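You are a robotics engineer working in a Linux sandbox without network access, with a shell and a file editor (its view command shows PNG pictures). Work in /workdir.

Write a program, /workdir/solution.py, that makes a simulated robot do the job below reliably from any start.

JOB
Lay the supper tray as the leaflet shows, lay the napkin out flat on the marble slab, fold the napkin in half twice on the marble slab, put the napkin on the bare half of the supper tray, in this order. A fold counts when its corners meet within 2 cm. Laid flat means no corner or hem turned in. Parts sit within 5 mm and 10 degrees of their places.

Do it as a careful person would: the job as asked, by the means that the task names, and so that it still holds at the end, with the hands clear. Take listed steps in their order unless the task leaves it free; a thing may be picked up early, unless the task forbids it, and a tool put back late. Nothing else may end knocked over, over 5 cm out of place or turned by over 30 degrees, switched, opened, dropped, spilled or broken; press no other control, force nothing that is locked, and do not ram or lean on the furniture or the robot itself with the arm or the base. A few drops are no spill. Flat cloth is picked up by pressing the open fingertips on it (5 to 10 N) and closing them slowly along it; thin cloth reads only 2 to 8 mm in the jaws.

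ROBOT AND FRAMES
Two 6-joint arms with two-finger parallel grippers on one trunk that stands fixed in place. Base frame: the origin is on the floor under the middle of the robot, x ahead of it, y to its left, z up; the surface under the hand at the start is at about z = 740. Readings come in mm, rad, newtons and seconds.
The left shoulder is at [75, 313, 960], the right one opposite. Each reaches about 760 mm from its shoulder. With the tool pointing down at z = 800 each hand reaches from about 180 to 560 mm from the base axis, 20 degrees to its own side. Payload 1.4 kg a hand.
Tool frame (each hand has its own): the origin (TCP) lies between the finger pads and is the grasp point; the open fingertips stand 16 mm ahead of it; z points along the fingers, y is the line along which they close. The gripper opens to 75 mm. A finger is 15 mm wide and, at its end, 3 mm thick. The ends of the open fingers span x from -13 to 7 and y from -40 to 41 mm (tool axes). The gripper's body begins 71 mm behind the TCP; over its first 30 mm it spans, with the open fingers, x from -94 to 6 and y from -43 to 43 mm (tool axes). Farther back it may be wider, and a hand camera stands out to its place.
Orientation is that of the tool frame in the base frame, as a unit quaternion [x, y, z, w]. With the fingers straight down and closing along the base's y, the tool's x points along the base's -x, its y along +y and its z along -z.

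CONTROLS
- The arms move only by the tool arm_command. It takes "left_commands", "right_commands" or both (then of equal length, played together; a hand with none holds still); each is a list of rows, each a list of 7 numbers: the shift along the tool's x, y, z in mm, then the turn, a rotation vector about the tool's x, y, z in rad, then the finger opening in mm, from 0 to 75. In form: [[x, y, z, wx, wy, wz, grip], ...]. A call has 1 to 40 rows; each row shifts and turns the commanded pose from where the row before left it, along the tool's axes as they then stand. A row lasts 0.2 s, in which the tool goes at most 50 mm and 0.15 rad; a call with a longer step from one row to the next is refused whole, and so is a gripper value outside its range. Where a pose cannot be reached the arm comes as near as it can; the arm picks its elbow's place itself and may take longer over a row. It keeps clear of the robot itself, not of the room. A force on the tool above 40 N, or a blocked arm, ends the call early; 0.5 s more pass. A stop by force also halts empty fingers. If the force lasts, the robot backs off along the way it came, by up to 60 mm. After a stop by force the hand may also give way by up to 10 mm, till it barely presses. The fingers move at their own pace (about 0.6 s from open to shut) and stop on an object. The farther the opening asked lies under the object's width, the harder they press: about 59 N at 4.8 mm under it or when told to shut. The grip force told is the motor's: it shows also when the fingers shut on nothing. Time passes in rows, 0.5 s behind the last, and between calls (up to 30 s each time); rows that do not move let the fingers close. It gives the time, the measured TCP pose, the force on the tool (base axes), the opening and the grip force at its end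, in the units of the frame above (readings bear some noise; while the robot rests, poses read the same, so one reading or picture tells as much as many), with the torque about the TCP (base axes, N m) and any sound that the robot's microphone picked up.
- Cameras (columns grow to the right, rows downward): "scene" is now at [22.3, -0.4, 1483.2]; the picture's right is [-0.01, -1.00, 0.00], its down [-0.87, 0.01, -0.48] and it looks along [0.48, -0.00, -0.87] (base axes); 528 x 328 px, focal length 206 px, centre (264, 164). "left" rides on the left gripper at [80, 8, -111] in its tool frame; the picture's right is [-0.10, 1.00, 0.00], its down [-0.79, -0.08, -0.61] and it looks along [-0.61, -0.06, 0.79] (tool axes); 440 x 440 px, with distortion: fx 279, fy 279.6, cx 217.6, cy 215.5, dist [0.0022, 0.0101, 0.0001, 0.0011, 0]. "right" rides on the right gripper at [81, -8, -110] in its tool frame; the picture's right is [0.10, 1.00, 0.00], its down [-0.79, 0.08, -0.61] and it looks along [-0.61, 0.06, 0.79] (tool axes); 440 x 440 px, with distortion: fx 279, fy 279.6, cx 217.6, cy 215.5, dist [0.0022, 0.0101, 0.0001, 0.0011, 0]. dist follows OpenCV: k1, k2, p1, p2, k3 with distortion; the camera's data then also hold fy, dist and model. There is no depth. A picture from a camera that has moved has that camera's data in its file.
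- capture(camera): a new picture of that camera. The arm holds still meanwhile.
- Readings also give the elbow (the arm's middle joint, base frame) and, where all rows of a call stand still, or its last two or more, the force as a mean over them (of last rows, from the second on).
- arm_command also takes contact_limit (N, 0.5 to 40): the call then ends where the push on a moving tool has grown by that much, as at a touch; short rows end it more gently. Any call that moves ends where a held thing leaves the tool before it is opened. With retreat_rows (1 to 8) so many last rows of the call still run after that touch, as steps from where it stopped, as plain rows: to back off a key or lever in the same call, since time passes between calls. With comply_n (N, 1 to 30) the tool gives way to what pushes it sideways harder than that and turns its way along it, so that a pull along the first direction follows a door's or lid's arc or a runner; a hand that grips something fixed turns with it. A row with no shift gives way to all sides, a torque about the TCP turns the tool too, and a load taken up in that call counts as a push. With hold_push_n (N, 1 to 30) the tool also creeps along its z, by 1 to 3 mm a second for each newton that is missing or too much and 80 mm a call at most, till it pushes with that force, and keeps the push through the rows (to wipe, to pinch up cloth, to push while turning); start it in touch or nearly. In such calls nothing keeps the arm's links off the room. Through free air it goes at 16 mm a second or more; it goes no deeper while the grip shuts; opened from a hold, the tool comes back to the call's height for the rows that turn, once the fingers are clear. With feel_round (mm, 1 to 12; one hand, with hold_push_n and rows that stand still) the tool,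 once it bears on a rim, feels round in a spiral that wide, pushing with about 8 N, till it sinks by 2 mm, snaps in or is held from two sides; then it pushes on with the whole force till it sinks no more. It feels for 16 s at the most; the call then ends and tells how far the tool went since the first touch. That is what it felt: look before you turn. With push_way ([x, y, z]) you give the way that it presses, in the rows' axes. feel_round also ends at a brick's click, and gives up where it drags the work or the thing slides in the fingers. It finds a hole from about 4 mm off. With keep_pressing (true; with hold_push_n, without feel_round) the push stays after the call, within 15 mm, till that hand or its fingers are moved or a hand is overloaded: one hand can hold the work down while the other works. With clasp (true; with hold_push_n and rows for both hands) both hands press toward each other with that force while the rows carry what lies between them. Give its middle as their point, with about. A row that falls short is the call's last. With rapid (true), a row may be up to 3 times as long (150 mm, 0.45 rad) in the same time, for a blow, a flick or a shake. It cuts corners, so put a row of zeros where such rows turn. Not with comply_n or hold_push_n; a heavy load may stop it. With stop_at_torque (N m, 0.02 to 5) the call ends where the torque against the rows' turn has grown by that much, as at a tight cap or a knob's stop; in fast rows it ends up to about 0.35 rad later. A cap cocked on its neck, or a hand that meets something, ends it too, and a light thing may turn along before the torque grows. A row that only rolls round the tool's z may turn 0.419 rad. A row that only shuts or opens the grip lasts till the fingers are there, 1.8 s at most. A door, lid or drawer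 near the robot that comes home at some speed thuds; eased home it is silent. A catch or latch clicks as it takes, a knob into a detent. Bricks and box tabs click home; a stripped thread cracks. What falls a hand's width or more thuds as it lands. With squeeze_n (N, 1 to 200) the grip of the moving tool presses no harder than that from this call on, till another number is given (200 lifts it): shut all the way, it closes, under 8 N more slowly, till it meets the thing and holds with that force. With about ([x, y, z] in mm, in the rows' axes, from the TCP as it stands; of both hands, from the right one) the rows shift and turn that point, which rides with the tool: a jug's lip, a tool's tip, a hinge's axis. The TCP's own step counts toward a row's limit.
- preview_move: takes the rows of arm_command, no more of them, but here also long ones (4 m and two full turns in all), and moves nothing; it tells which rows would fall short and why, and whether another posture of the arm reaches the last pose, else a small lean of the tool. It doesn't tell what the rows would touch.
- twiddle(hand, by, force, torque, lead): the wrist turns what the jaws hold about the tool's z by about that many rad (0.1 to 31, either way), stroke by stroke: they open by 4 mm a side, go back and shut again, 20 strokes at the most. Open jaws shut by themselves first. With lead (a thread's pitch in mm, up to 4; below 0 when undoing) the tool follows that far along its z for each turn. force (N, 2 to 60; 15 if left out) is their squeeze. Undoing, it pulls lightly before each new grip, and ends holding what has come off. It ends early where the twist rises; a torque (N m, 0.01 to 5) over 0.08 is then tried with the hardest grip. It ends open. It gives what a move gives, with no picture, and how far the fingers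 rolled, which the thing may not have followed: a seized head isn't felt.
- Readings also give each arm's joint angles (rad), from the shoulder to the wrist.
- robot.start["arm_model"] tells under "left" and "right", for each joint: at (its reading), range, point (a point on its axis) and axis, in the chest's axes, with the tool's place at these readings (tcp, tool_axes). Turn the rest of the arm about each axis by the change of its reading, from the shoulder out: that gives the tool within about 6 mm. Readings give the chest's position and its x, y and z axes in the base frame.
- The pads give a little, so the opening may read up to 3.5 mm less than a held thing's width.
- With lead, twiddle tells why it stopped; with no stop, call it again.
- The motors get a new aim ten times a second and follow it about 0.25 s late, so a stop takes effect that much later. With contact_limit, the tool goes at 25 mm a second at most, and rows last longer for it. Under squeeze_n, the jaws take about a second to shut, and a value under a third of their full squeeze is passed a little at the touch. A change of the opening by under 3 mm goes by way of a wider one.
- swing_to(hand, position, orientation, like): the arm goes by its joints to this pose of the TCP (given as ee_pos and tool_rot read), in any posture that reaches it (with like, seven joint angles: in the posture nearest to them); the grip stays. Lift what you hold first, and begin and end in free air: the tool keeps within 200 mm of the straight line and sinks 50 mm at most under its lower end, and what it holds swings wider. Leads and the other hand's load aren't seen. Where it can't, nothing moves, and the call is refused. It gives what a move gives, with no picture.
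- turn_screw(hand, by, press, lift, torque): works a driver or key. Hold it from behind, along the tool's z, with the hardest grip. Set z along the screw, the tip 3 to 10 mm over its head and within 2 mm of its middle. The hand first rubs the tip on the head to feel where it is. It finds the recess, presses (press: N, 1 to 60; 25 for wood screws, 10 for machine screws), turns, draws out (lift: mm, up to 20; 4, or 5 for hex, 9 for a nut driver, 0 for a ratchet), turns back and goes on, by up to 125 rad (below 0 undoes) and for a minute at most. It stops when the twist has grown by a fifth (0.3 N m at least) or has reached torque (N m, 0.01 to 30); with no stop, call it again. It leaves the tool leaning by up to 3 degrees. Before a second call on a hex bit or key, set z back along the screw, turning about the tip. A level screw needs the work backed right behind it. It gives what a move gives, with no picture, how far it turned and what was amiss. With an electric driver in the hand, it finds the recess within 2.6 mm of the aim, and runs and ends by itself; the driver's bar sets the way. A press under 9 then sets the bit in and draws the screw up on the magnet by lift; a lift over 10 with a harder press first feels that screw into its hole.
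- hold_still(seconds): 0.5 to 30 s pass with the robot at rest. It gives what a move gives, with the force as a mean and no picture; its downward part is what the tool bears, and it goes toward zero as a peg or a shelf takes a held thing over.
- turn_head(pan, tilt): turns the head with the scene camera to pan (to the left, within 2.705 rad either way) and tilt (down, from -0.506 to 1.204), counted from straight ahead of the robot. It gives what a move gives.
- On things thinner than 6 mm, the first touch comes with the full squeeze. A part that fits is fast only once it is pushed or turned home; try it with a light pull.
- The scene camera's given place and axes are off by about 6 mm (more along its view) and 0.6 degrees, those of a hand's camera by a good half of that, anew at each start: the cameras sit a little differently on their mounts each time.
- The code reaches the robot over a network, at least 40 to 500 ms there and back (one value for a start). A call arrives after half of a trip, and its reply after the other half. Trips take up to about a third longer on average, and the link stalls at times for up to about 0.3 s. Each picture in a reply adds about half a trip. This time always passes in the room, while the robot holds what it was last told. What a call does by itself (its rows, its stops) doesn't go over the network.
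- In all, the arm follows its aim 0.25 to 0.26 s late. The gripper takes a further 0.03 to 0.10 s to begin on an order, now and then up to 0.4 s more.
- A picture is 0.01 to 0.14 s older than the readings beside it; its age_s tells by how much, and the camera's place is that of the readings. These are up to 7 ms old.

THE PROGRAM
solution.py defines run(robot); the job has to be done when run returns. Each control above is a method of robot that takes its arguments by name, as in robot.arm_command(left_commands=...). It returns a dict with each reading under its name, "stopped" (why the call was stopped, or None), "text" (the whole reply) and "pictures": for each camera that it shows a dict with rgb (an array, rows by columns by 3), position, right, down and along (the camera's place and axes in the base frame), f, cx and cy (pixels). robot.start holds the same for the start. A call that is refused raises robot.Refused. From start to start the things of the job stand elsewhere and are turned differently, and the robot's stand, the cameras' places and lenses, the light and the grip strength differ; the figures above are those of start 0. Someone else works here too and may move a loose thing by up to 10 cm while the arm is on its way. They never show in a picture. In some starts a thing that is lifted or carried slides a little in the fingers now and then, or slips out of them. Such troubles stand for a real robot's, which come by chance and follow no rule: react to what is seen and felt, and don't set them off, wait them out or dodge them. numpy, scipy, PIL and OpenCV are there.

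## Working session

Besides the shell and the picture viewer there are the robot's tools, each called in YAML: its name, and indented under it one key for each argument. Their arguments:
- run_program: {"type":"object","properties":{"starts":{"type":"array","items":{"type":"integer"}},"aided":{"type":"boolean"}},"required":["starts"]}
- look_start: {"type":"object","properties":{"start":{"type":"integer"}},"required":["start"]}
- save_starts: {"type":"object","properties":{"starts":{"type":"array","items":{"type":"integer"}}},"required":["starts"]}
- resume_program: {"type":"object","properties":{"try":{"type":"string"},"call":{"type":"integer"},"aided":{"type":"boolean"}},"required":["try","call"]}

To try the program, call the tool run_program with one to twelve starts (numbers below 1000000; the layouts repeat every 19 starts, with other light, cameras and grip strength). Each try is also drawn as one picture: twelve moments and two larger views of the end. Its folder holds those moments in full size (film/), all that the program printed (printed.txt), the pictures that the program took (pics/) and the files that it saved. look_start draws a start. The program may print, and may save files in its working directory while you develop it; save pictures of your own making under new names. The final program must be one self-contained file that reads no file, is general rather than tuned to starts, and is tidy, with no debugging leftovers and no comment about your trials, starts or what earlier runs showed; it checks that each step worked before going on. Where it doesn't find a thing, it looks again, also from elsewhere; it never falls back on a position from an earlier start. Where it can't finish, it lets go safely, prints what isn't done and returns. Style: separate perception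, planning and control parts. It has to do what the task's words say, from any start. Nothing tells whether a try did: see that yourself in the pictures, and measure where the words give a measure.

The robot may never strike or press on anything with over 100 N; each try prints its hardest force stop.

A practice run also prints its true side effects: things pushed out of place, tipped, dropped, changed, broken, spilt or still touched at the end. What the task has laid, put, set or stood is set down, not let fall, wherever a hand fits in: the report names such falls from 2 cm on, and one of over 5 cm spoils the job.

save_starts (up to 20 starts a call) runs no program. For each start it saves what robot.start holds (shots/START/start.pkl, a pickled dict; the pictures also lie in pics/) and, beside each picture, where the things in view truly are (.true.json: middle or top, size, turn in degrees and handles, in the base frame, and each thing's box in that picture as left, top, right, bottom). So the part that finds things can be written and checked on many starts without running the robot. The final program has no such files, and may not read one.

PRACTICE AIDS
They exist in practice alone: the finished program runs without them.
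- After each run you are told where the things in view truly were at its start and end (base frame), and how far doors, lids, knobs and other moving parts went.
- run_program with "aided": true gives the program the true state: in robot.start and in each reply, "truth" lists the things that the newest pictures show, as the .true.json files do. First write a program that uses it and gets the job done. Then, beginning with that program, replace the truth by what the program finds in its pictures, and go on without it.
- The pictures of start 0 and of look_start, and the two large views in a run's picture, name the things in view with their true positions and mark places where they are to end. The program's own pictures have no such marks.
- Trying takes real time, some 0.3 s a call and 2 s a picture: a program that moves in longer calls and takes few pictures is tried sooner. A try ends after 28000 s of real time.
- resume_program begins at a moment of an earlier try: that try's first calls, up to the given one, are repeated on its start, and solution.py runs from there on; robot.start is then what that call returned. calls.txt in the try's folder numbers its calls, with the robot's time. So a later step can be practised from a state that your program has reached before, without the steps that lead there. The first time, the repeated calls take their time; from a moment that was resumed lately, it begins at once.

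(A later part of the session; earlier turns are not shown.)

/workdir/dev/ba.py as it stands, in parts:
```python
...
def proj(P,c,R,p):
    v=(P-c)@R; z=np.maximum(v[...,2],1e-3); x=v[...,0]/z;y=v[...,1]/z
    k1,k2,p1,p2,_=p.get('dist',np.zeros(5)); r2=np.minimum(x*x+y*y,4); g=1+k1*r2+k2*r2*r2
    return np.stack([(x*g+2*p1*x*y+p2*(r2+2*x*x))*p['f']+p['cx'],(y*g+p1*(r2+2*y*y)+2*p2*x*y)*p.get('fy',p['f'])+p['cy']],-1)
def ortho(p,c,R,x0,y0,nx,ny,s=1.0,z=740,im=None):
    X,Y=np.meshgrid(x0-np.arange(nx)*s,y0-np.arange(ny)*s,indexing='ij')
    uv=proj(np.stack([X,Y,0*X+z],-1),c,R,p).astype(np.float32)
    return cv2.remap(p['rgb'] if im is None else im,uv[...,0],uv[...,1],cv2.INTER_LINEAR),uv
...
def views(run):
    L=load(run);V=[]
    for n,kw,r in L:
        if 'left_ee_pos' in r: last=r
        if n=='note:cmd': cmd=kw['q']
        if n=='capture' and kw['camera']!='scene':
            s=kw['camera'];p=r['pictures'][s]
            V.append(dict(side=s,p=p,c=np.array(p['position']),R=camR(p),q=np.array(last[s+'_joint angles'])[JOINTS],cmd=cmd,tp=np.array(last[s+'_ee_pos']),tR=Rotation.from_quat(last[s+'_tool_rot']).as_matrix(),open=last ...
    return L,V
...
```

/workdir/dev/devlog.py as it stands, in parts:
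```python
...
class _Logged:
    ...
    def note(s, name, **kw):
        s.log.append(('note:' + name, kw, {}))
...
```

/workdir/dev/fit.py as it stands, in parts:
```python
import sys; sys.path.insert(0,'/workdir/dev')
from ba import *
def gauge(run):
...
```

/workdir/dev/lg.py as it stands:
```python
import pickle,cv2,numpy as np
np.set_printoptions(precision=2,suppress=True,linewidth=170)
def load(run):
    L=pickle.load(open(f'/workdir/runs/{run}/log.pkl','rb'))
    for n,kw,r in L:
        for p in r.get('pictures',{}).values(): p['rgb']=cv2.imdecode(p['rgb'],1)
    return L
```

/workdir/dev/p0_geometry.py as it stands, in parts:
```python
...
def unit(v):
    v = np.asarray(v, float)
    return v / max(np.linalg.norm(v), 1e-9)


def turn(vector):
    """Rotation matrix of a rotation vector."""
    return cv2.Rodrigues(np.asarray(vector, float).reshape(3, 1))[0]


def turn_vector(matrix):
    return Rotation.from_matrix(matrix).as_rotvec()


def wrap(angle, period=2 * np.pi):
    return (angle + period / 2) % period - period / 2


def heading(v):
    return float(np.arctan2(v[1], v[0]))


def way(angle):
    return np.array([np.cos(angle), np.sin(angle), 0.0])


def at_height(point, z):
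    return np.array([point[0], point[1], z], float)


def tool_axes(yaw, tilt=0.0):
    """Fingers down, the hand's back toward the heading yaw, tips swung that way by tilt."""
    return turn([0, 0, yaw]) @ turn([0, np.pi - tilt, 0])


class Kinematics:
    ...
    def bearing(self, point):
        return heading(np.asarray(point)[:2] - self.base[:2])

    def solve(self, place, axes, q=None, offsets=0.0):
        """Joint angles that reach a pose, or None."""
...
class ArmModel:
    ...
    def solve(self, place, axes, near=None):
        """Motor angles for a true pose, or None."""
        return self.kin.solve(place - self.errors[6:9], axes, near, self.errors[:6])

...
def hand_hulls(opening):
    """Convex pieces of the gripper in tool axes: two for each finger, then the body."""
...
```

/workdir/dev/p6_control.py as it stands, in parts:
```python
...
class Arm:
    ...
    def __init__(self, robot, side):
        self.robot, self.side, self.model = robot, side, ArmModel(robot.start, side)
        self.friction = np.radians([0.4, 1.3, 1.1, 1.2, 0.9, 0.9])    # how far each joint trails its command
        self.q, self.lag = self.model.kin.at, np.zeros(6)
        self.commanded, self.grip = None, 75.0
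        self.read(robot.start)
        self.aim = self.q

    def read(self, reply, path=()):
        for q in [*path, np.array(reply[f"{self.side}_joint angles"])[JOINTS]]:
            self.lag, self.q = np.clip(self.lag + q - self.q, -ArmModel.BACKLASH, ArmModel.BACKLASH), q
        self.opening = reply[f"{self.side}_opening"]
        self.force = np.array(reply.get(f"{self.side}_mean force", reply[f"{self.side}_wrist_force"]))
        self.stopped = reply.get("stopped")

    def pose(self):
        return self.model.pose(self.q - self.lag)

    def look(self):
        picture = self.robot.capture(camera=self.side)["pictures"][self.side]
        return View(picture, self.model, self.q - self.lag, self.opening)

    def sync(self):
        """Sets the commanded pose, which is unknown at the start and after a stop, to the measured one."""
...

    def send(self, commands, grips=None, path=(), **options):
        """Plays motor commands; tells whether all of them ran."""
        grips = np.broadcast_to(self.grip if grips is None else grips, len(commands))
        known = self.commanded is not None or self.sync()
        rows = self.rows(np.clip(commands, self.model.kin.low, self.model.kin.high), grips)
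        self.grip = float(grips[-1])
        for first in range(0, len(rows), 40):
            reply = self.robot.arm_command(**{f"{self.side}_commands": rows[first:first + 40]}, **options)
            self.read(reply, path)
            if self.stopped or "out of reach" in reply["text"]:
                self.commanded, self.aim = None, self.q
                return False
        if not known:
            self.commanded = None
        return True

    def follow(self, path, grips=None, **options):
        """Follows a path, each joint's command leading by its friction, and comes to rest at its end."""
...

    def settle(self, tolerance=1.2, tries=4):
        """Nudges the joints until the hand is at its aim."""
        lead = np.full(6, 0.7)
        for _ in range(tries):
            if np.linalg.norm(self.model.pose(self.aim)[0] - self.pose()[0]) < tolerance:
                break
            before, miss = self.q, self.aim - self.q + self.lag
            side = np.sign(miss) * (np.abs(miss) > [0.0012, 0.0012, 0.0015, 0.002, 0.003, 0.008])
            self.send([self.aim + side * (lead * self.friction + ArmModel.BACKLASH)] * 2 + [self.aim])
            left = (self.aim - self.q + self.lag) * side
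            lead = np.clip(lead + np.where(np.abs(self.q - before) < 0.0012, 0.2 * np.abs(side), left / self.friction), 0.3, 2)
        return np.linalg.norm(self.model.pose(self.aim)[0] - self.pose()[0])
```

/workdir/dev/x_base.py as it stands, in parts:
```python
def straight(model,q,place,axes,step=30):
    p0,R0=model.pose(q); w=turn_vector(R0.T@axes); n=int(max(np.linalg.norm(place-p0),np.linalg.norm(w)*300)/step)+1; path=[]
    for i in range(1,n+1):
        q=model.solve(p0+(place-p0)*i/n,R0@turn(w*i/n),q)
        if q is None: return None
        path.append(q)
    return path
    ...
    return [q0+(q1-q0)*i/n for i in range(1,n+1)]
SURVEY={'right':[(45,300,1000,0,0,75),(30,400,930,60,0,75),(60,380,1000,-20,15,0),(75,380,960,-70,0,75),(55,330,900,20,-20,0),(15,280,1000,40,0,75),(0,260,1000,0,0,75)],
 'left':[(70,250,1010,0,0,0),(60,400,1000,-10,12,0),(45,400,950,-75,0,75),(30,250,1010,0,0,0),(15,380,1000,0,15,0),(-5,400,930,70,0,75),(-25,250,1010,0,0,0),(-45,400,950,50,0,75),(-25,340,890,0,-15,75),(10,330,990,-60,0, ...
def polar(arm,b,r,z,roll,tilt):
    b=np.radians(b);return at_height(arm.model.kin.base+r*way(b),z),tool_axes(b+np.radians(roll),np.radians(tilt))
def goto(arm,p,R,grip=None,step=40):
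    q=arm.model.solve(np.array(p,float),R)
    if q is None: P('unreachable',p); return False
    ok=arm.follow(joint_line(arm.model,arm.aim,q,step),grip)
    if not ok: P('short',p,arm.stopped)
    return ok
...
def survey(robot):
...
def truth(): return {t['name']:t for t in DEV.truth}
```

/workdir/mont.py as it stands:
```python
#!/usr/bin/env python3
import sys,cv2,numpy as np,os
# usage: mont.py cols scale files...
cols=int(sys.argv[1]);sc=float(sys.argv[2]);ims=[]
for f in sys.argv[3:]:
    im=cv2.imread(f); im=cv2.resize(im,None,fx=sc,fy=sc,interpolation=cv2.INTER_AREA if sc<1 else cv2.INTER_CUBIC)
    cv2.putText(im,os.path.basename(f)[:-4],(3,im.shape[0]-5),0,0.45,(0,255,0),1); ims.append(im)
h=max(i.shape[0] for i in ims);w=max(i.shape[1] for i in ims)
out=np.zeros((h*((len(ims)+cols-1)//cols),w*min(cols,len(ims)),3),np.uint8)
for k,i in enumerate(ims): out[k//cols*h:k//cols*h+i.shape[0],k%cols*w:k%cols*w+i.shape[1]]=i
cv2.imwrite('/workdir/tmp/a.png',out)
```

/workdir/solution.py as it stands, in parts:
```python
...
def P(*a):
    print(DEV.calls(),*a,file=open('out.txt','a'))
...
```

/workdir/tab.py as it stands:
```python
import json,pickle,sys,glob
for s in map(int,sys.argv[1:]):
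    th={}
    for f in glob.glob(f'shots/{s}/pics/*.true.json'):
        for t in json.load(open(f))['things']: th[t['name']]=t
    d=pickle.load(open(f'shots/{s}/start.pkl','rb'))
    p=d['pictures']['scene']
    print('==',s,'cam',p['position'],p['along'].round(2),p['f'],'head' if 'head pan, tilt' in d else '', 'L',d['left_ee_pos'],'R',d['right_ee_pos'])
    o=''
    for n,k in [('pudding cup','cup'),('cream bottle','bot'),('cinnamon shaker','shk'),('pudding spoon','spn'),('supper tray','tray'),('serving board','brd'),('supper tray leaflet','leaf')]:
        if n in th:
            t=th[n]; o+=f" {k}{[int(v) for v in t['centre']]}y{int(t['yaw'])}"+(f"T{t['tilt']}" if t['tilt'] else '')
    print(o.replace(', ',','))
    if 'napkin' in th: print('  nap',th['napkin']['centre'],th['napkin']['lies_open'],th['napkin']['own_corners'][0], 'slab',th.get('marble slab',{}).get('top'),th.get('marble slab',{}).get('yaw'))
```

View /workdir/tmp/a.png

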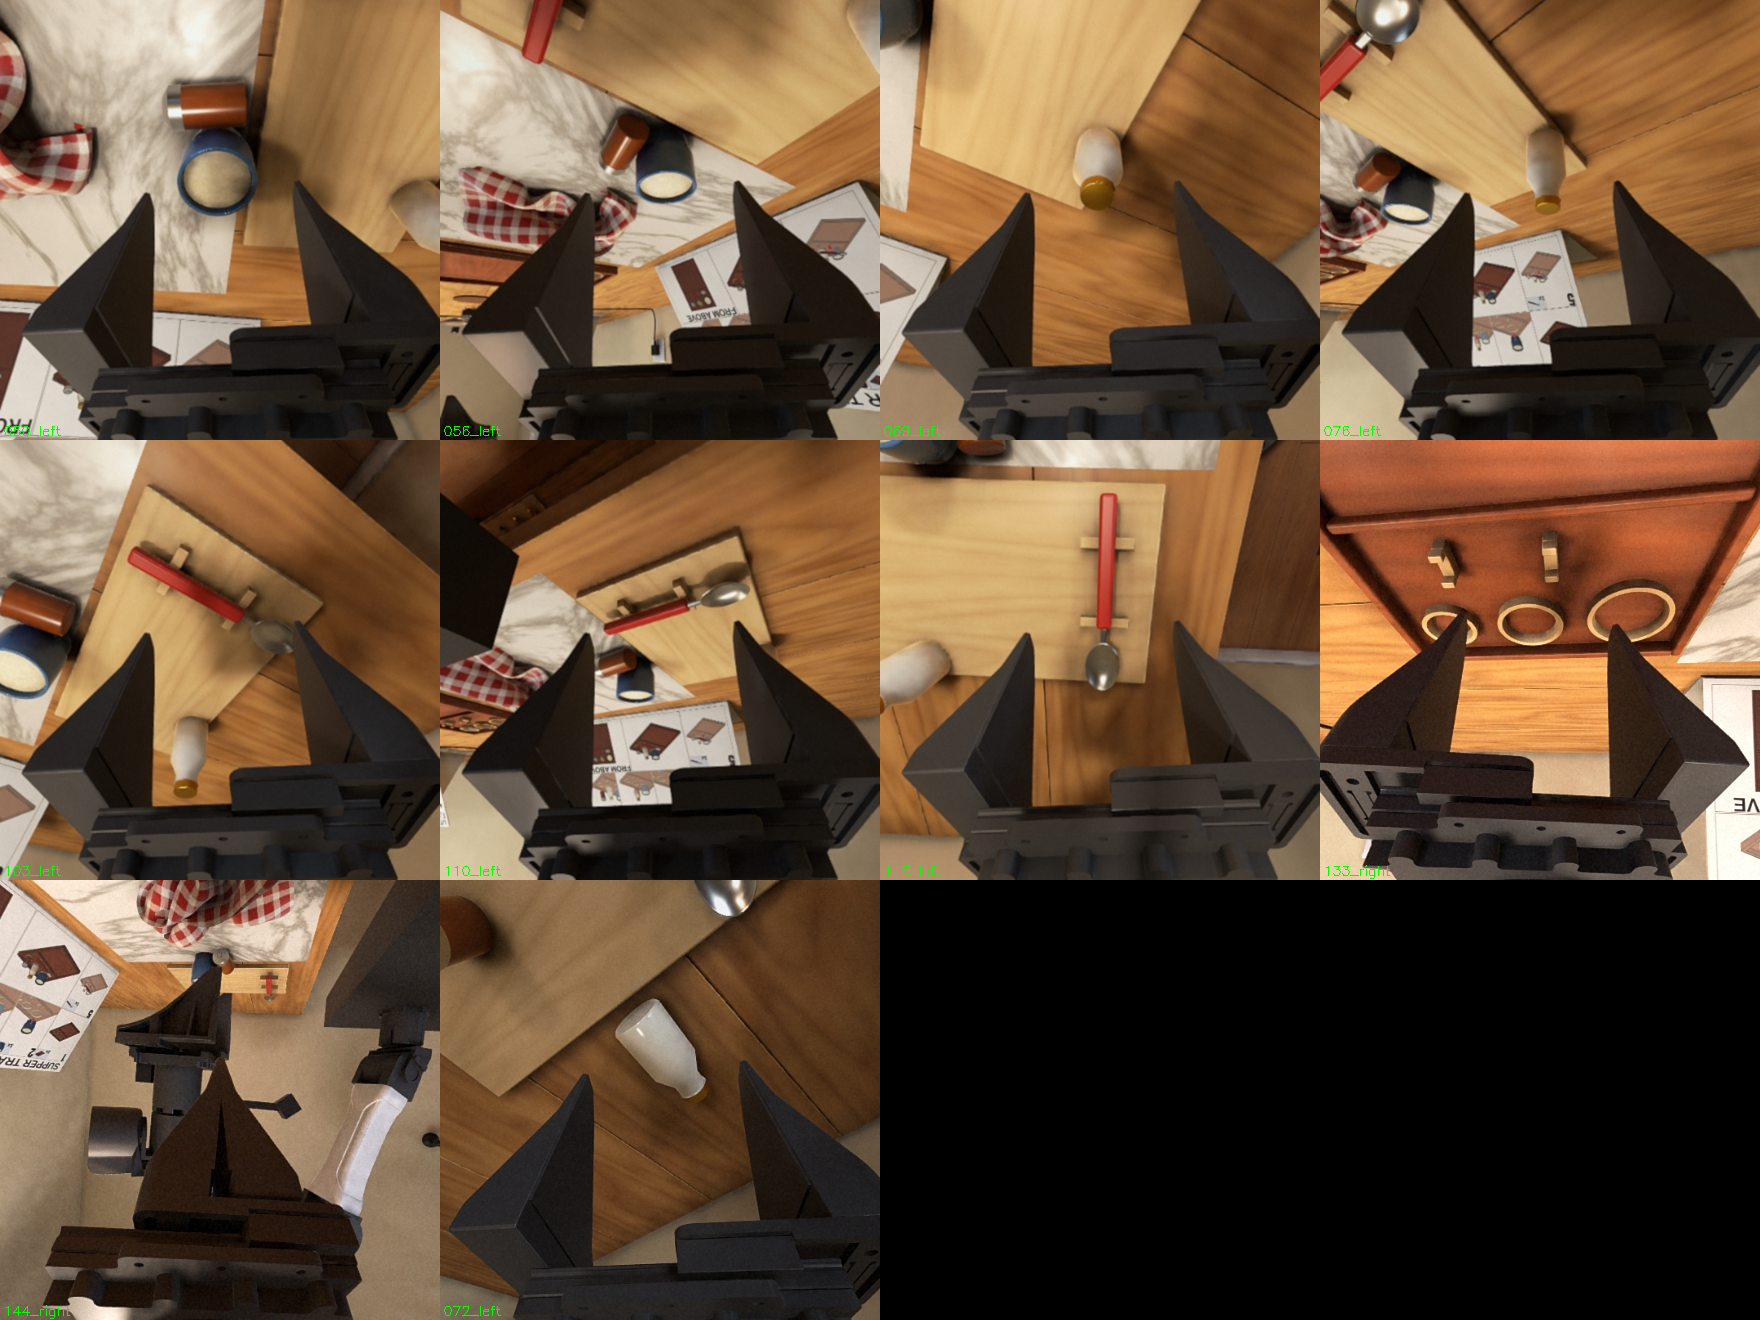

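```bash
cd /workdir && cat > tmp/t.py <<'E'
import sys,time; sys.path.insert(0,'/workdir/dev')
from fit import *
st,V,slab=gauge('004_start11')
C=np.array([t for t in st['truth'] if t['name']=='napkin'][0]['own_corners'])
box=np.array([[250,220,741],[340,55,741],[480,150,780],[460,245,741]])
S=[]
for v in V:
    uv=proj(box,v['c2'],v['R2'],v['p'])
    if uv.min()>0 and uv[:,0].max()<440 and uv[:,1].max()<230: S.append((cv2.contourArea(np.float32(uv)),v))
S.sort(key=lambda s:-s[0]);out=[]
for a,v in S[:6]:
    o,_=ortho(v['p'],v['c2'],v['R2'],510,280,540,520,.5);o=o.copy()
    for k,c in enumerate(C): cv2.circle(o,(int((280-c[1])*2),int((510-c[0])*2)),3,(0,255,0),-1);cv2.putText(o,str(k),(int((280-c[1])*2)+5,int((510-c[0])*2)),0,.5,(0,255,0))
    out.append(o);print(v['c2'])
cv2.imwrite('tmp/a.png',np.vstack([np.hstack(out[:3]),np.hstack(out[3:])])[...,::-1])
E
python3 tmp/t.py
```

```text
[ 157.61  223.39 1004.76]
[ 252.28 -125.94 1025.94]
[ 437.96 -178.46  962.35]
[ 137.96 -251.24 1063.11]Traceback (most recent call last):
  File "/workdir/tmp/t.py", line 15, in <module>
    cv2.imwrite('tmp/a.png',np.vstack([np.hstack(out[:3]),np.hstack(out[3:])])[...,::-1])
                            ~~~~~~~~~^^^^^^^^^^^^^^^^^^^^^^^^^^^^^^^^^^^^^^^^^
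    return _nx.concatenate(arrs, 0, dtype=dtype, casting=casting)
           ~~~~~~~~~~~~~~~^^^^^^^^^^^^^^^^^^^^^^^^^^^^^^^^^^^^^^^
ValueError: all the input array dimensions except for the concatenation axis must match exactly, but along dimension 1, the array at index 0 has size 1560 and the array at index 1 has size 520
```

View /workdir/tmp/a.png

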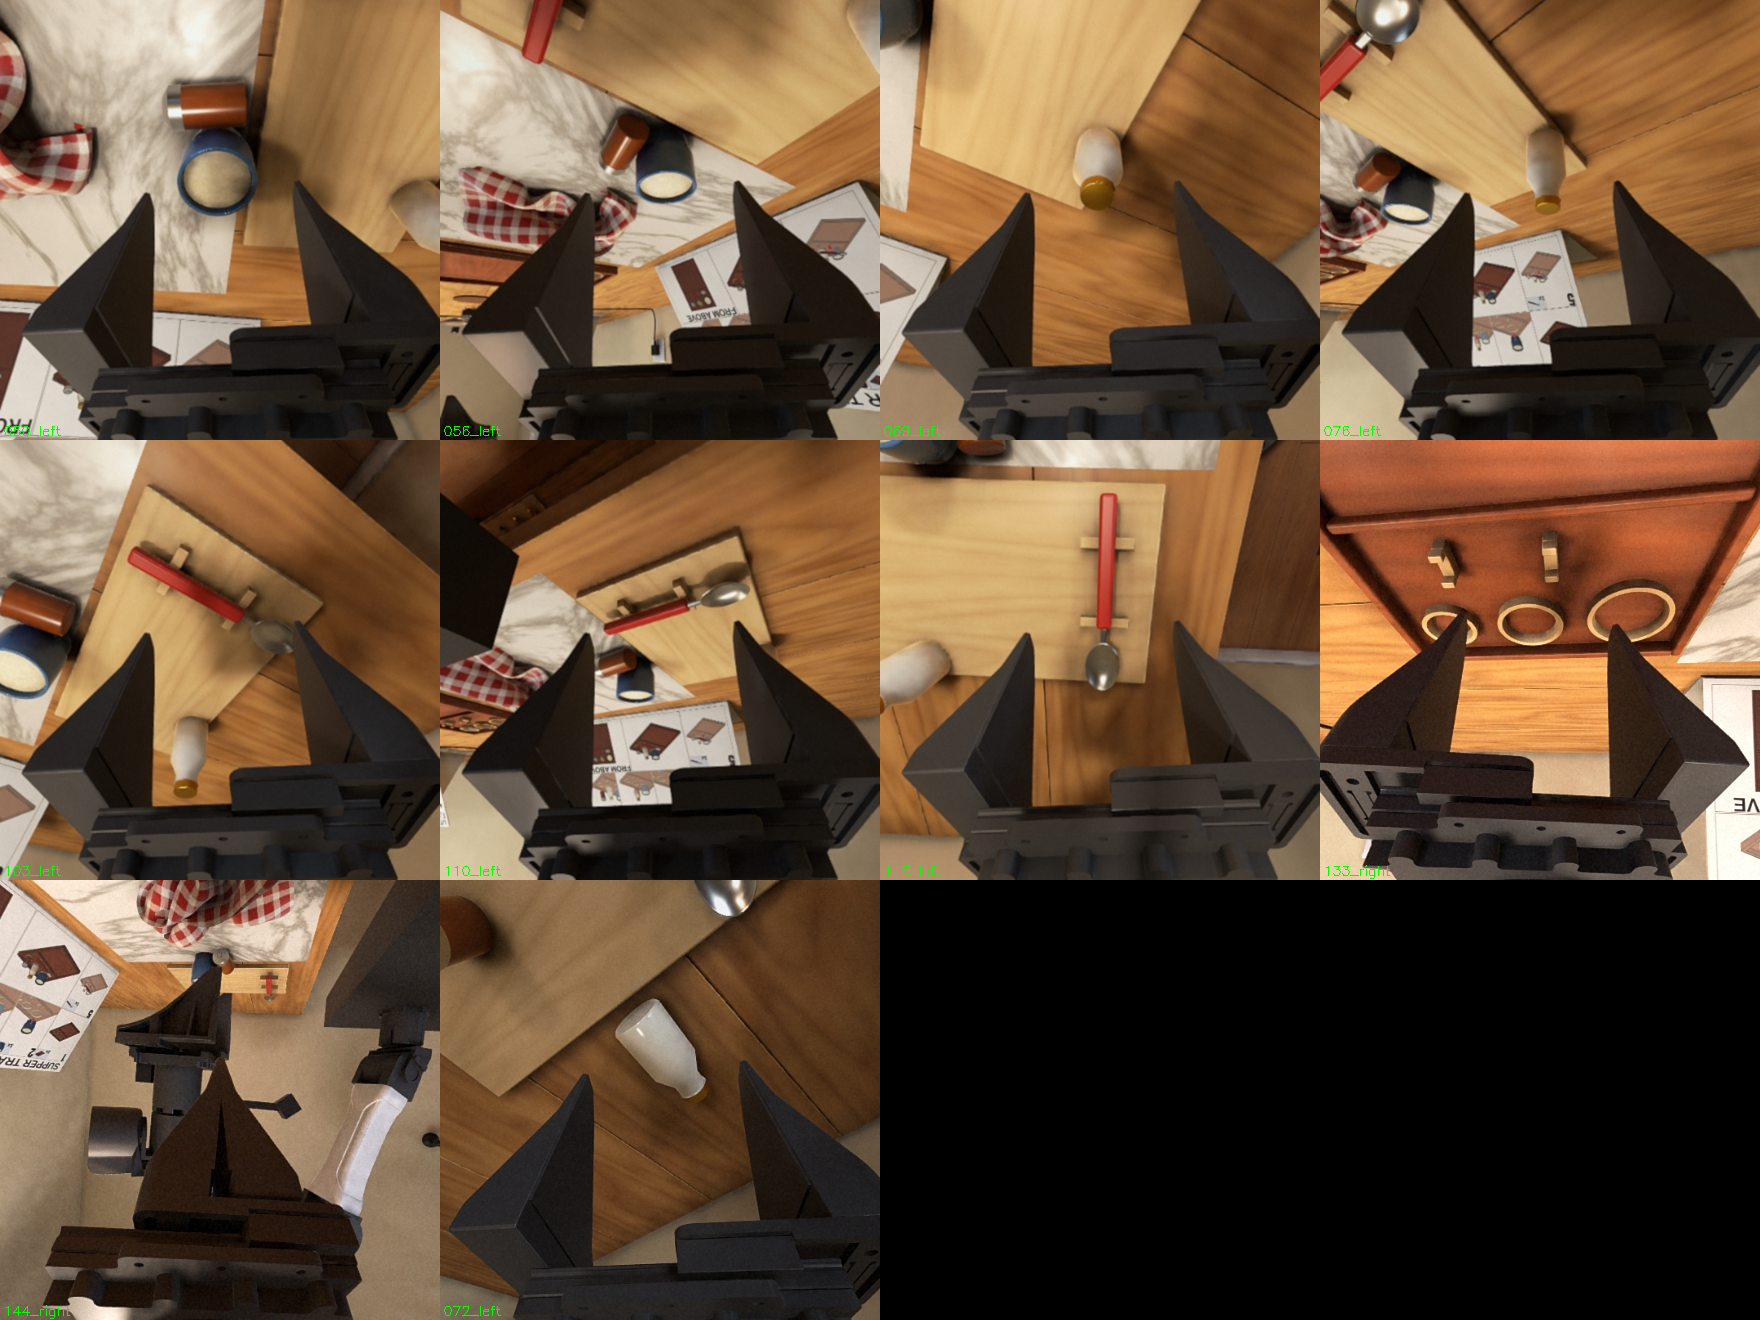

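```bash
cd /workdir
rm tmp/a.png; sed -i 's/np.vstack(\[np.hstack(out\[:3\]),np.hstack(out\[3:\])\])/np.hstack(out[:3])/' tmp/t.py && python3 tmp/t.py
```

```text
[ 157.61  223.39 1004.76]
[ 252.28 -125.94 1025.94]
[ 437.96 -178.46  962.35]
[ 137.96 -251.24 1063.11]
```

View /workdir/tmp/a.png

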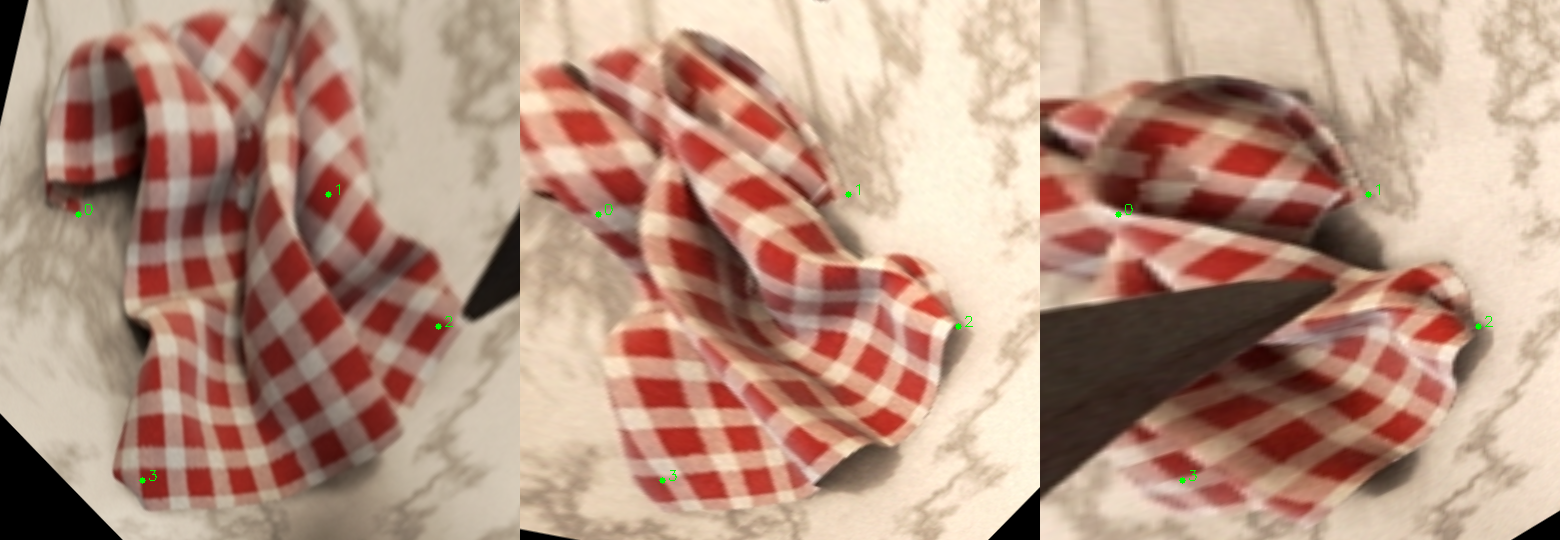

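```bash
cd /workdir && sed -i 's/(55,330,900,20,-20,0)/(55,330,930,20,-8,0)/' dev/x_base.py && cat > dev/x_clothlib.py <<'E'

TIP=np.array([2.,0,16])
def ok_pose(a,p,R,slab):
    cam=p+R@[88,0,-120]
    if cam[0]<185 and cam[2]<940: return False
    if cam[2]<790 or np.linalg.norm((cam-a.model.kin.base)[:2])<135: return False
    pts=np.vstack(hand_hulls(40))@R.T+p
    return (pts[:,0]-(slab[0]+205)-(pts[:,2]-740)*.5).max()<0
def plan(a,pts,slab,want=None,tilts=(0,15,30,-15,42)):
    best=None
    for tilt in tilts:
        for roll in range(-105,106,15):
            yaw=a.model.kin.bearing(pts[0])+np.radians(roll);R=tool_axes(yaw,np.radians(tilt))
            cost=abs(tilt)+.1*abs(roll)+(0 if want is None else np.degrees(abs(wrap(yaw-want,np.pi))))
            if best and cost>=best[0]: continue
            if all(ok_pose(a,p-R@TIP,R,slab) and a.model.solve(p-R@TIP,R) is not None for p in pts): best=(cost,R,roll,tilt)
    if best: P('plan',best[2:])
    return best and best[1]
def tipline(a,pts,R,step):
    path=[];q=a.aim
    for p in pts:
        path+=straight(a.model,q,p-R@TIP,R,step);q=path[-1]
    return path
def pinch(a,p,R,opening=36,depth=9):
    goto(a,at_height(p,840)-R@TIP,R,opening)
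    a.follow(tipline(a,[at_height(p,755)],R,25));a.follow(tipline(a,[at_height(p,740-depth)],R,8))
    pp,RR=a.pose();P('pressed',pp+RR@TIP-at_height(p,740),a.force)
    a.send([a.aim]*9,np.r_[np.linspace(opening,0,8)[1:],0,0]);P('shut',a.opening,a.force)
def overview(a,slab):
    c=slab+[-165,0,0];yaw=0.0;R=tool_axes(yaw)
    goto(a,at_height(c,1000)+80*way(yaw),R,0);v=a.look();n=truth()['napkin'];P('nap',(np.array(n['own_corners'])-slab).ravel(),n['lies_open'],n['top_z'])
    DEV.note('view',place=v.place,axes=v.axes)
    return np.array(n['own_corners'])
E
cat > dev/x_cloth.py <<'E'

def run(robot):
    T=truth(); A=survey(robot); L,R=A['left'],A['right']
    tray=np.array(T['supper tray']['centre']); slab=at_height(tray+[15,330,0],740)
    goal=slab+[0,-15,0]+145*np.array([[1,1,0],[1,-1,0],[-1,-1,0],[-1,1,0]])
    C=overview(L,slab)
    across=slab[1]>250
    for it,k in enumerate([0,1,2,3,0,1,2,3]):
        inward=unit(at_height(C.mean(0)-C[k],0)) if it>1 else unit([1,.2,0])
        p=at_height(C[k]+inward*16,740);g=goal[k]+16*unit(slab-goal[k])
        pts=[p,p+[0,0,100],(p+g)/2+[0,0,60],g+[0,0,100],g]
        Rm=plan(L,pts,slab,heading(inward)+(0 if across else np.pi/2))
        if Rm is None: continue
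        pinch(L,p,Rm)
        L.follow(tipline(L,[p+[0,0,30],(p+g)/2+[0,0,60]],Rm,15));L.look();P('lifted',L.opening)
        L.follow(tipline(L,[g+[0,0,25],g+[0,0,8]],Rm,15))
        L.send([L.aim]*2,[20,36]);L.follow(tipline(L,[g+[0,0,100]],Rm,25))
        C=overview(L,slab)
E
cat dev/p0_geometry.py dev/p1_views.py dev/p6_control.py dev/x_base.py dev/x_clothlib.py dev/x_cloth.py dev/devlog.py > solution.py
```

```text
(no output)
```

run_program:
  starts: [10,14]
  aided: true

```text
start 10: the program ran to its end; ended at 253 s after 129 calls; force stops 0; side effects: none; picture: runs/007_start10/film.png
truly, at the start (base frame, mm): pudding cup middle [523.0, 489.0, 767.0], turned -138.0 degrees; cream bottle middle [343.0, 545.0, 790.0], turned 62.0 degrees; cinnamon shaker middle [371.0, 628.0, 769.0], turned -80.0 degrees; pudding spoon middle [264.0, 494.0, 765.0], turned -99.0 degrees; napkin middle [332.0, 213.0, 758.0], its own corners [[353.0, 291.0, 741.0], [363.0, 166.0, 741.0], [297.0, 111.0, 741.0], [220.0, 259.0, 741.0]], 32% lying open; marble slab top [365.0, 230.0, 740.0], turned -90.0 degrees; bare half of the supper tray top [286.0, -100.0, 748.0], turned -90.0 degrees; supper tray middle [350.0, -100.0, 752.0], turned -90.0 degrees; serving board middle [357.0, 475.0, 750.0], turned -99.0 degrees
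truly, at the end (base frame, mm): pudding cup middle [523.0, 489.0, 767.0], turned -138.0 degrees; cream bottle middle [343.0, 545.0, 790.0], turned 62.0 degrees; cinnamon shaker middle [371.0, 628.0, 769.0], turned -80.0 degrees; pudding spoon middle [264.0, 494.0, 765.0], turned -99.0 degrees; napkin middle [307.0, 231.0, 743.0], its own corners [[473.0, 350.0, 741.0], [319.0, 119.0, 741.0], [155.0, 101.0, 741.0], [211.0, 364.0, 741.0]], 84% lying open; marble slab top [365.0, 230.0, 740.0], turned -90.0 degrees; bare half of the supper tray top [287.0, -101.0, 748.0], turned -90.0 degrees; daisy pitcher middle [425.0, -498.0, 800.0], turned -90.0 degrees; coaster middle [275.0, -495.0, 743.0], turned -90.0 degrees; supper tray middle [351.0, -101.0, 752.0], turned -90.0 degrees; left lid clip middle [385.0, -610.0, 833.0], turned to 70.0 degrees (shut 0.0, open 70.0); serving board middle [357.0, 475.0, 750.0], turned -99.0 degrees
truly, parts that move: left lid clip turns from 0 (shut) to 70 (open) degrees: 70 at the start, 70 to 70 on the way, 70 at the end
real time 421 cpu 6

start 14: the program ran to its end; ended at 250 s after 130 calls; force stops 0; side effects: none; picture: runs/007_start14/film.png
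truly, at the start (base frame, mm): pudding cup middle [367.0, 590.0, 777.0], turned -175.0 degrees; cream bottle middle [495.0, 648.0, 759.0], turned 96.0 degrees; cinnamon shaker middle [503.0, 511.0, 769.0], turned -60.0 degrees; pudding spoon middle [217.0, 576.0, 765.0], turned -83.0 degrees; napkin middle [332.0, 263.0, 758.0], its own corners [[353.0, 341.0, 741.0], [363.0, 216.0, 741.0], [297.0, 161.0, 741.0], [220.0, 309.0, 741.0]], 32% lying open; marble slab top [365.0, 280.0, 740.0], turned -90.0 degrees; bare half of the supper tray top [286.0, -50.0, 748.0], turned -90.0 degrees; supper tray middle [350.0, -50.0, 752.0], turned -90.0 degrees; serving board middle [311.0, 584.0, 750.0], turned -83.0 degrees
truly, at the end (base frame, mm): pudding cup middle [367.0, 590.0, 777.0], turned -175.0 degrees; cream bottle middle [495.0, 648.0, 759.0], turned 96.0 degrees; cinnamon shaker middle [503.0, 511.0, 769.0], turned -60.0 degrees; pudding spoon middle [217.0, 576.0, 765.0], turned -83.0 degrees; napkin middle [351.0, 187.0, 748.0], its own corners [[520.0, 273.0, 748.0], [312.0, 106.0, 740.0], [253.0, 115.0, 744.0], [273.0, 340.0, 741.0]], 54% lying open; marble slab top [365.0, 280.0, 740.0], turned -90.0 degrees; bare half of the supper tray top [286.0, -50.0, 748.0], turned -90.0 degrees; daisy pitcher middle [425.0, -448.0, 800.0], turned -90.0 degrees; coaster middle [275.0, -445.0, 743.0], turned -90.0 degrees; left lid clip middle [385.0, -560.0, 833.0], turned to 70.0 degrees (shut 0.0, open 70.0); supper tray middle [350.0, -50.0, 752.0], turned -90.0 degrees; serving board middle [311.0, 584.0, 750.0], turned -83.0 degrees; little crock middle [385.0, -670.0, 811.0], turned -90.0 degrees
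truly, parts that move: left lid clip turns from 0 (shut) to 70 (open) degrees: 70 at the start, 70 to 70 on the way, 70 at the end
real time 387 cpu 6
```

```bash
cd /workdir; for d in $(ls -dt runs/* | head -2); do echo $d; tail -n +21 $d/out.txt; done
```

```text
runs/007_start10
39 nap [ -12.   61.    1.   -2.  -64.    1.  -68. -119.    1. -145.   29.    1.] 0.32 800.0
39 plan (-75, 0)
42 pressed [-3.3  0.8 -2.2] [-2.2  0.   6.4]
43 shut 1.9 [-2.7  0.3  4.4]
45 lifted 1.9
50 nap [ 119.  134.    1.   61.  -45.    1.  -30. -116.    9.  -12.  138.    1.] 0.44 789.0
50 plan (105, 0)
53 pressed [-0.5 -1.3 -1.2] [-2.6  1.1  6. ]
54 shut 14.4 [0.2 0.1 4.9]
57 lifted 2.2
62 nap [ 185.   90.   13.   89. -144.    1.   22. -200.   11.   17.   65.    1.] 0.53 775.0
62 plan (-30, 0)
65 pressed [ 1.3 -0.2  1.7] [-1.1  0.   4.4]
66 shut 1.9 [-1.6  1.3  2.4]
68 lifted 1.9
73 nap [ 172.  -10.   11.  -47. -138.    1. -155. -153.    5.    4.   68.    1.] 0.54 776.0
73 plan (-15, -15)
76 pressed [-0.7 -1.4  0.5] [ 0.1 -0.3  5.5]
77 shut 1.6 [-1.3  0.1  4.6]
79 lifted 1.6
84 nap [ 113.   83.    1.  -75.  -79.    1. -198. -120.    7. -146.  123.    6.] 0.67 769.0
84 plan (-60, 0)
87 pressed [ 0.8 -1.1 -1.6] [-2.7  0.2  4.7]
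88 shut 0.0 [-2.   0.1  2.3]
90 lifted 0.0
95 nap [ 125.   89.    1.  -73.  -73.    1. -198. -121.    7. -142.  131.    4.] 0.72 765.0
95 plan (0, 15)
98 pressed [-2.1  1.5 -1. ] [-2.1  2.3 14.7]
99 shut 1.6 [-1.1  0.4  7.2]
101 lifted 1.6
106 nap [ 163.   83.    1.   79. -174.    1.   50. -213.    6.  -52.  -75.    1.] 0.56 774.0
106 plan (-105, 0)
109 pressed [-3.2  2.4 16.3] [-5.   2.4 11.8]
110 shut 1.9 [-1.3  0.8  5. ]
112 lifted 1.9
118 nap [ 149.   24.    1.  -16. -170.    0. -105. -201.    2. -116.  -22.    1.] 0.59 778.0
118 plan (90, 0)
121 pressed [-4.3  1.3 -2.2] [-2.3  1.5 13.6]
122 shut 1.9 [-2.1  1.1  9.5]
124 lifted 1.9
129 nap [ 108.  120.    1.  -46. -111.    1. -210. -129.    1. -154.  134.    1.] 0.84 759.0
runs/007_start14
39 nap [ -12.   61.    1.   -2.  -64.    1.  -68. -119.    1. -145.   29.    1.] 0.32 800.0
39 plan (0, 0)
42 pressed [-2.4  0.4 -0.9] [-2.7 -0.6  7.7]
43 shut 0.9 [-1.  -0.6  5.2]
45 lifted 0.9
50 nap [ 144.  126.   23.   43.  -51.    1.  -47. -109.    9.  -56.  101.   10.] 0.48 787.0
50 plan (15, 0)
53 pressed [-2.2  1.2  0.2] [0.  0.2 6. ]
54 shut 0.0 [-0.4  0.5  6.4]
56 lifted 0.0
61 nap [ 181.  140.   11.   49.  -63.    1.  -55. -115.   10.  -59.   99.   10.] 0.52 771.0
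61 plan (-90, 0)
64 pressed [-0.9  1.7 -0.9] [-3.2  0.4  9.2]
65 shut 1.7 [-1.5  0.5  6.1]
67 lifted 1.7
74 nap [ 166.   75.    9.   -5.  -94.    1. -121. -162.    6.  -87.   68.    9.] 0.56 769.0
74 plan (-75, 0)
77 pressed [-8.3  0.1 -1.4] [-2.8 -0.6  9.6]
78 shut 0.0 [-2.1 -0.3  6.6]
80 lifted 0.0
85 nap [ 164.   77.    6.   -5.  -94.    0. -129. -150.    7.  -89.   69.   10.] 0.55 769.0
85 plan (30, 15)
88 pressed [-1.8 -1.9 -0.7] [-4.5 -1.   4.2]
89 shut 1.7 [-3.4 -0.4  3.2]
91 lifted 1.7
96 nap [ 153.  122.    8.   12.  -83.    1. -104. -153.    7.  -91.   73.   11.] 0.56 770.0
96 plan (-60, 0)
99 pressed [-0.7  2.  -0.2] [-4.   0.8  7.1]
100 shut 10.1 [-1.9  0.7  5.9]
103 lifted 2.9
108 nap [ 169.   70.    4.   68. -182.    1.   57. -211.   13.  -57.  -25.    1.] 0.51 781.0
108 plan (-60, 0)
111 pressed [-1.1  1.9  6.9] [-3.5  2.7  6.6]
112 shut 2.0 [-5.   3.8  5. ]
114 lifted 2.0
119 nap [ 157.  -11.    7.  -53. -174.    0. -112. -164.    4.  -90.   51.    1.] 0.53 779.0
119 plan (-75, 0)
122 pressed [-8.1  2.4 -1.5] [-3.7 -2.  14.2]
123 shut 0.0 [-2.8 -0.3  9.5]
125 lifted 0.0
130 nap [ 155.   -7.    8.  -53. -174.    0. -112. -165.    4.  -92.   60.    1.] 0.54 779.0
```

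```bash
cd /workdir; rm tmp/a.png; cat > dev/ov.py <<'E'
import sys; sys.path.insert(0,'/workdir/dev')
from ba import *
out=[]
for run in sys.argv[1:]:
    L=load(run)
    for i,(n,kw,r) in enumerate(L):
        if n=='note:view':
            r=L[i-1][2];T={t['name']:t for t in r['truth']};p=list(r['pictures'].values())[0]
            if 'marble slab' in T: slab=T['marble slab']['top']
            s=1.5;o=ortho(p,kw['place'],kw['axes'],slab[0]+230,slab[1]+230,306,306,s)[0].copy()
            for k,c in enumerate(T['napkin']['own_corners']):
                xy=(int((slab[1]+230-c[1])/s),int((slab[0]+230-c[0])/s));cv2.circle(o,xy,2,(0,255,0),-1);cv2.putText(o,str(k),xy,0,.4,(0,255,0))
            out.append(o)
while len(out)%5: out.append(out[0]*0)
cv2.imwrite('tmp/a.png',np.vstack([np.hstack(out[i:i+5]) for i in range(0,len(out),5)])[...,::-1])
E
python3 dev/ov.py 007_start10
```

```text
(no output)
```

View /workdir/tmp/a.png

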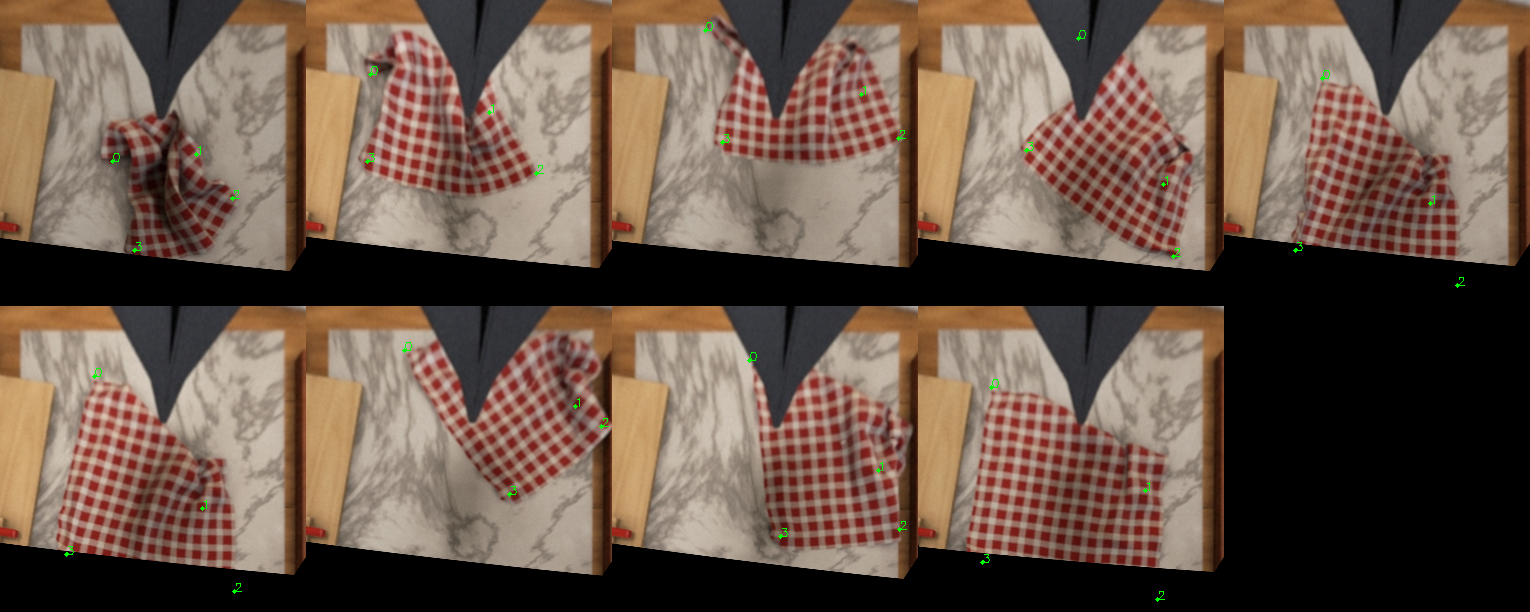

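```bash
cd /workdir && python3 - <<'E'
s=open('dev/p6_control.py').read()
a=s.index("    def send(self"); b=s.index("    def settle(")
s=s[:a]+'''    def leading(self, path):
        """Commands for a path: each joint's command leads by its friction, and rests at the end."""
        commands, side = [], np.zeros(6)
        for before, q in zip([self.q, *path], path):
            side = np.clip(side + (q - before) / 0.003, -1, 1)
            commands.append(q + 0.85 * side * self.friction)
        return commands + [commands[-1], path[-1]]

    def send(self, commands, grips=None, **options):
        return drive({self: commands}, grips, lead=False, **options)

    def follow(self, path, grips=None, **options):
        return drive({self: path}, grips, **options)

'''+s[b:]+'''

def drive(paths, grips=None, lead=True, **options):
    """Plays equally long paths on one arm or both; tells whether they ran to their end."""
    rows, known = {}, {}
    for arm, path in paths.items():
        known[arm] = arm.commanded is not None or arm.sync()
        commands = np.clip(arm.leading(path) if lead else path, arm.model.kin.low, arm.model.kin.high)
        openings = np.atleast_1d(arm.grip if grips is None else grips)
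        rows[arm] = arm.rows(commands, np.pad(openings, (0, len(commands) - len(openings)), "edge"))
        arm.grip, arm.aim = float(openings[-1]), path[-1]
    length = max(map(len, rows.values()))
    for arm in rows:
        rows[arm] += [[0.0] * 6 + [arm.grip]] * (length - len(rows[arm]))
    done = True
    for first in range(0, length, 40):
        reply = arm.robot.arm_command(**{f"{a.side}_commands": rows[a][first:first + 40] for a in rows}, **options)
        for arm, path in paths.items():
            arm.read(reply, path[:-1] if lead else ())
            if reply["stopped"] or f"{arm.side} hand out of reach" in reply["text"]:
                arm.aim, known[arm], done = arm.q, False, False
        if not done:
            break
    for arm in paths:
        if not known[arm]:
            arm.commanded = None
    return done
'''
s=s.replace("[0.4, 1.3, 1.1, 1.2, 0.9, 0.9]","[0.4, 1.3, 1.1, 1.2, 0.9, 1.2]")
open('dev/p6_control.py','w').write(s)
E
cat >> dev/x_clothlib.py <<'E'
def overview(a,slab):
    for dy,yaw in((0,0.0),):
        R=tool_axes(yaw,-.05)
        goto(a,[265,slab[1]-20,990],R,0);v=a.look();n=truth()['napkin'];P('nap',(np.array(n['own_corners'])-slab).ravel(),{k:v for k,v in n.items() if 'corn' not in k and k not in('name','centre')})
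        DEV.note('view',place=v.place,axes=v.axes)
    return np.array(n['own_corners'])
def lean(a,p,yaw,t):
    return turn(-t*way(a.model.kin.bearing(p)+np.pi/2))@tool_axes(yaw)
def least_lean(a,p,yaw):
    for t in np.radians(np.arange(0,80,4)):
        R=lean(a,p,yaw,t);q=a.model.solve(p-R@TIP,R)
        if q is not None and q[2]>.55: return R
    P('no lean',a.side,p)
def carry(ways,step):
    """ways: arm -> list of (tip, R)"""
    paths={a:[] for a in ways};cur={}
    for a in ways: p,R=a.model.pose(a.aim);cur[a]=(p+R@TIP,R)
    for k in range(len(list(ways.values())[0])):
        n=int(max(max(np.linalg.norm(w[k][0]-cur[a][0]),150*np.linalg.norm(turn_vector(cur[a][1].T@w[k][1]))) for a,w in ways.items())/step)+1
        for a,w in ways.items():
            (p0,R0),(p1,R1)=cur[a],w[k];sp=turn_vector(R0.T@R1)
            for i in range(1,n+1):
                R=R0@turn(sp*i/n);prev=paths[a][-1] if paths[a] else a.aim;q=a.model.solve(p0+(p1-p0)*i/n-R@TIP,R,prev)
                if q is None: P('gap',a.side,k,i);q=prev
                paths[a].append(q)
            cur[a]=w[k]
    if not drive(paths): P('carry stopped',[a.stopped for a in ways])
    P('carried',[a.opening for a in ways],[(a.pose()[0]-a.model.pose(a.aim)[0]) for a in ways])
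def release(arms,op=30):
    drive({a:[a.aim]*3 for a in arms},[10,20,op],lead=False)
    w={}
    for a in arms:
        p,R=a.model.pose(a.aim);w[a]=[(p+R@TIP+[0,0,25],R),(p+R@(TIP-[0,0,40])+[0,0,70],R)]
    carry(w,20)
E
cat > dev/x_cloth.py <<'E'

def run(robot):
    T=truth(); A=survey(robot); L,R=A['left'],A['right']
    tray=np.array(T['supper tray']['centre']); slab=at_height(tray+[15,330,0],740)
    mid=at_height([max(slab[0]-45,350),slab[1]-45],740)
    def park(): goto(R,*polar(R,20,280,980,0,0))
    def two(C,ins):
        for a,k,yaw in((R,2,np.pi/4),(L,3,-np.pi/4)):
            p=at_height(C[k]+ins*way(yaw),740);pinch(a,p,plan(a,[p,p+[0,0,100]],slab,yaw))
    def both(pts,half):
        return {a:[(mid+[x,s*half,z],least_lean(a,mid+[x,s*half,z],-s*np.pi/4)) for x,z in pts] for a,s in((L,1),(R,-1))}
    C=overview(L,slab)
    for it in range(2):
        two(C,[8,20][it])
        carry(both([(-90,80)],90),25);carry(both([(0,280),(140,290)],118),25);robot.capture(camera='scene')
        carry(both([(110,240),(0,115),(-95,25),(-121,8)],118),18)
        release([L,R]);park();C=overview(L,slab)
    two(C,20)
    far=C[:2,0].mean()-mid[0]-14;mid[1]=C[:2,1].mean()
    carry(both([(-105,35),(-55,90),(0,110),(60,85),(far-10,35),(far,12)],119),15);robot.capture(camera='scene')
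    release([L,R]);park();C=overview(L,slab)
    p=at_height((C[0]+C[3])/2+[-55,-14,0],740);g=at_height((C[1]+C[2])/2+[-55,14,0],740)
    Rm=plan(L,[p,p+[0,0,100],g,g+[0,0,100]],slab,np.pi/2 if slab[1]>250 else 0);pinch(L,p,Rm,44,12)
    carry({L:[(p+(g-p)*t+[0,0,z],Rm) for t,z in((.06,35),(.25,90),(.5,110))]},15);robot.capture(camera='scene');L.look()
    carry({L:[(p+(g-p)*t+[0,0,z],Rm) for t,z in((.75,85),(.95,40),(1,15))]},15)
    release([L]);C=overview(L,slab)
    robot.hold_still(seconds=5);C=overview(L,slab)
E
cat dev/p0_geometry.py dev/p1_views.py dev/p6_control.py dev/x_base.py dev/x_clothlib.py dev/x_cloth.py dev/devlog.py > solution.py
```

```text
(no output)
```

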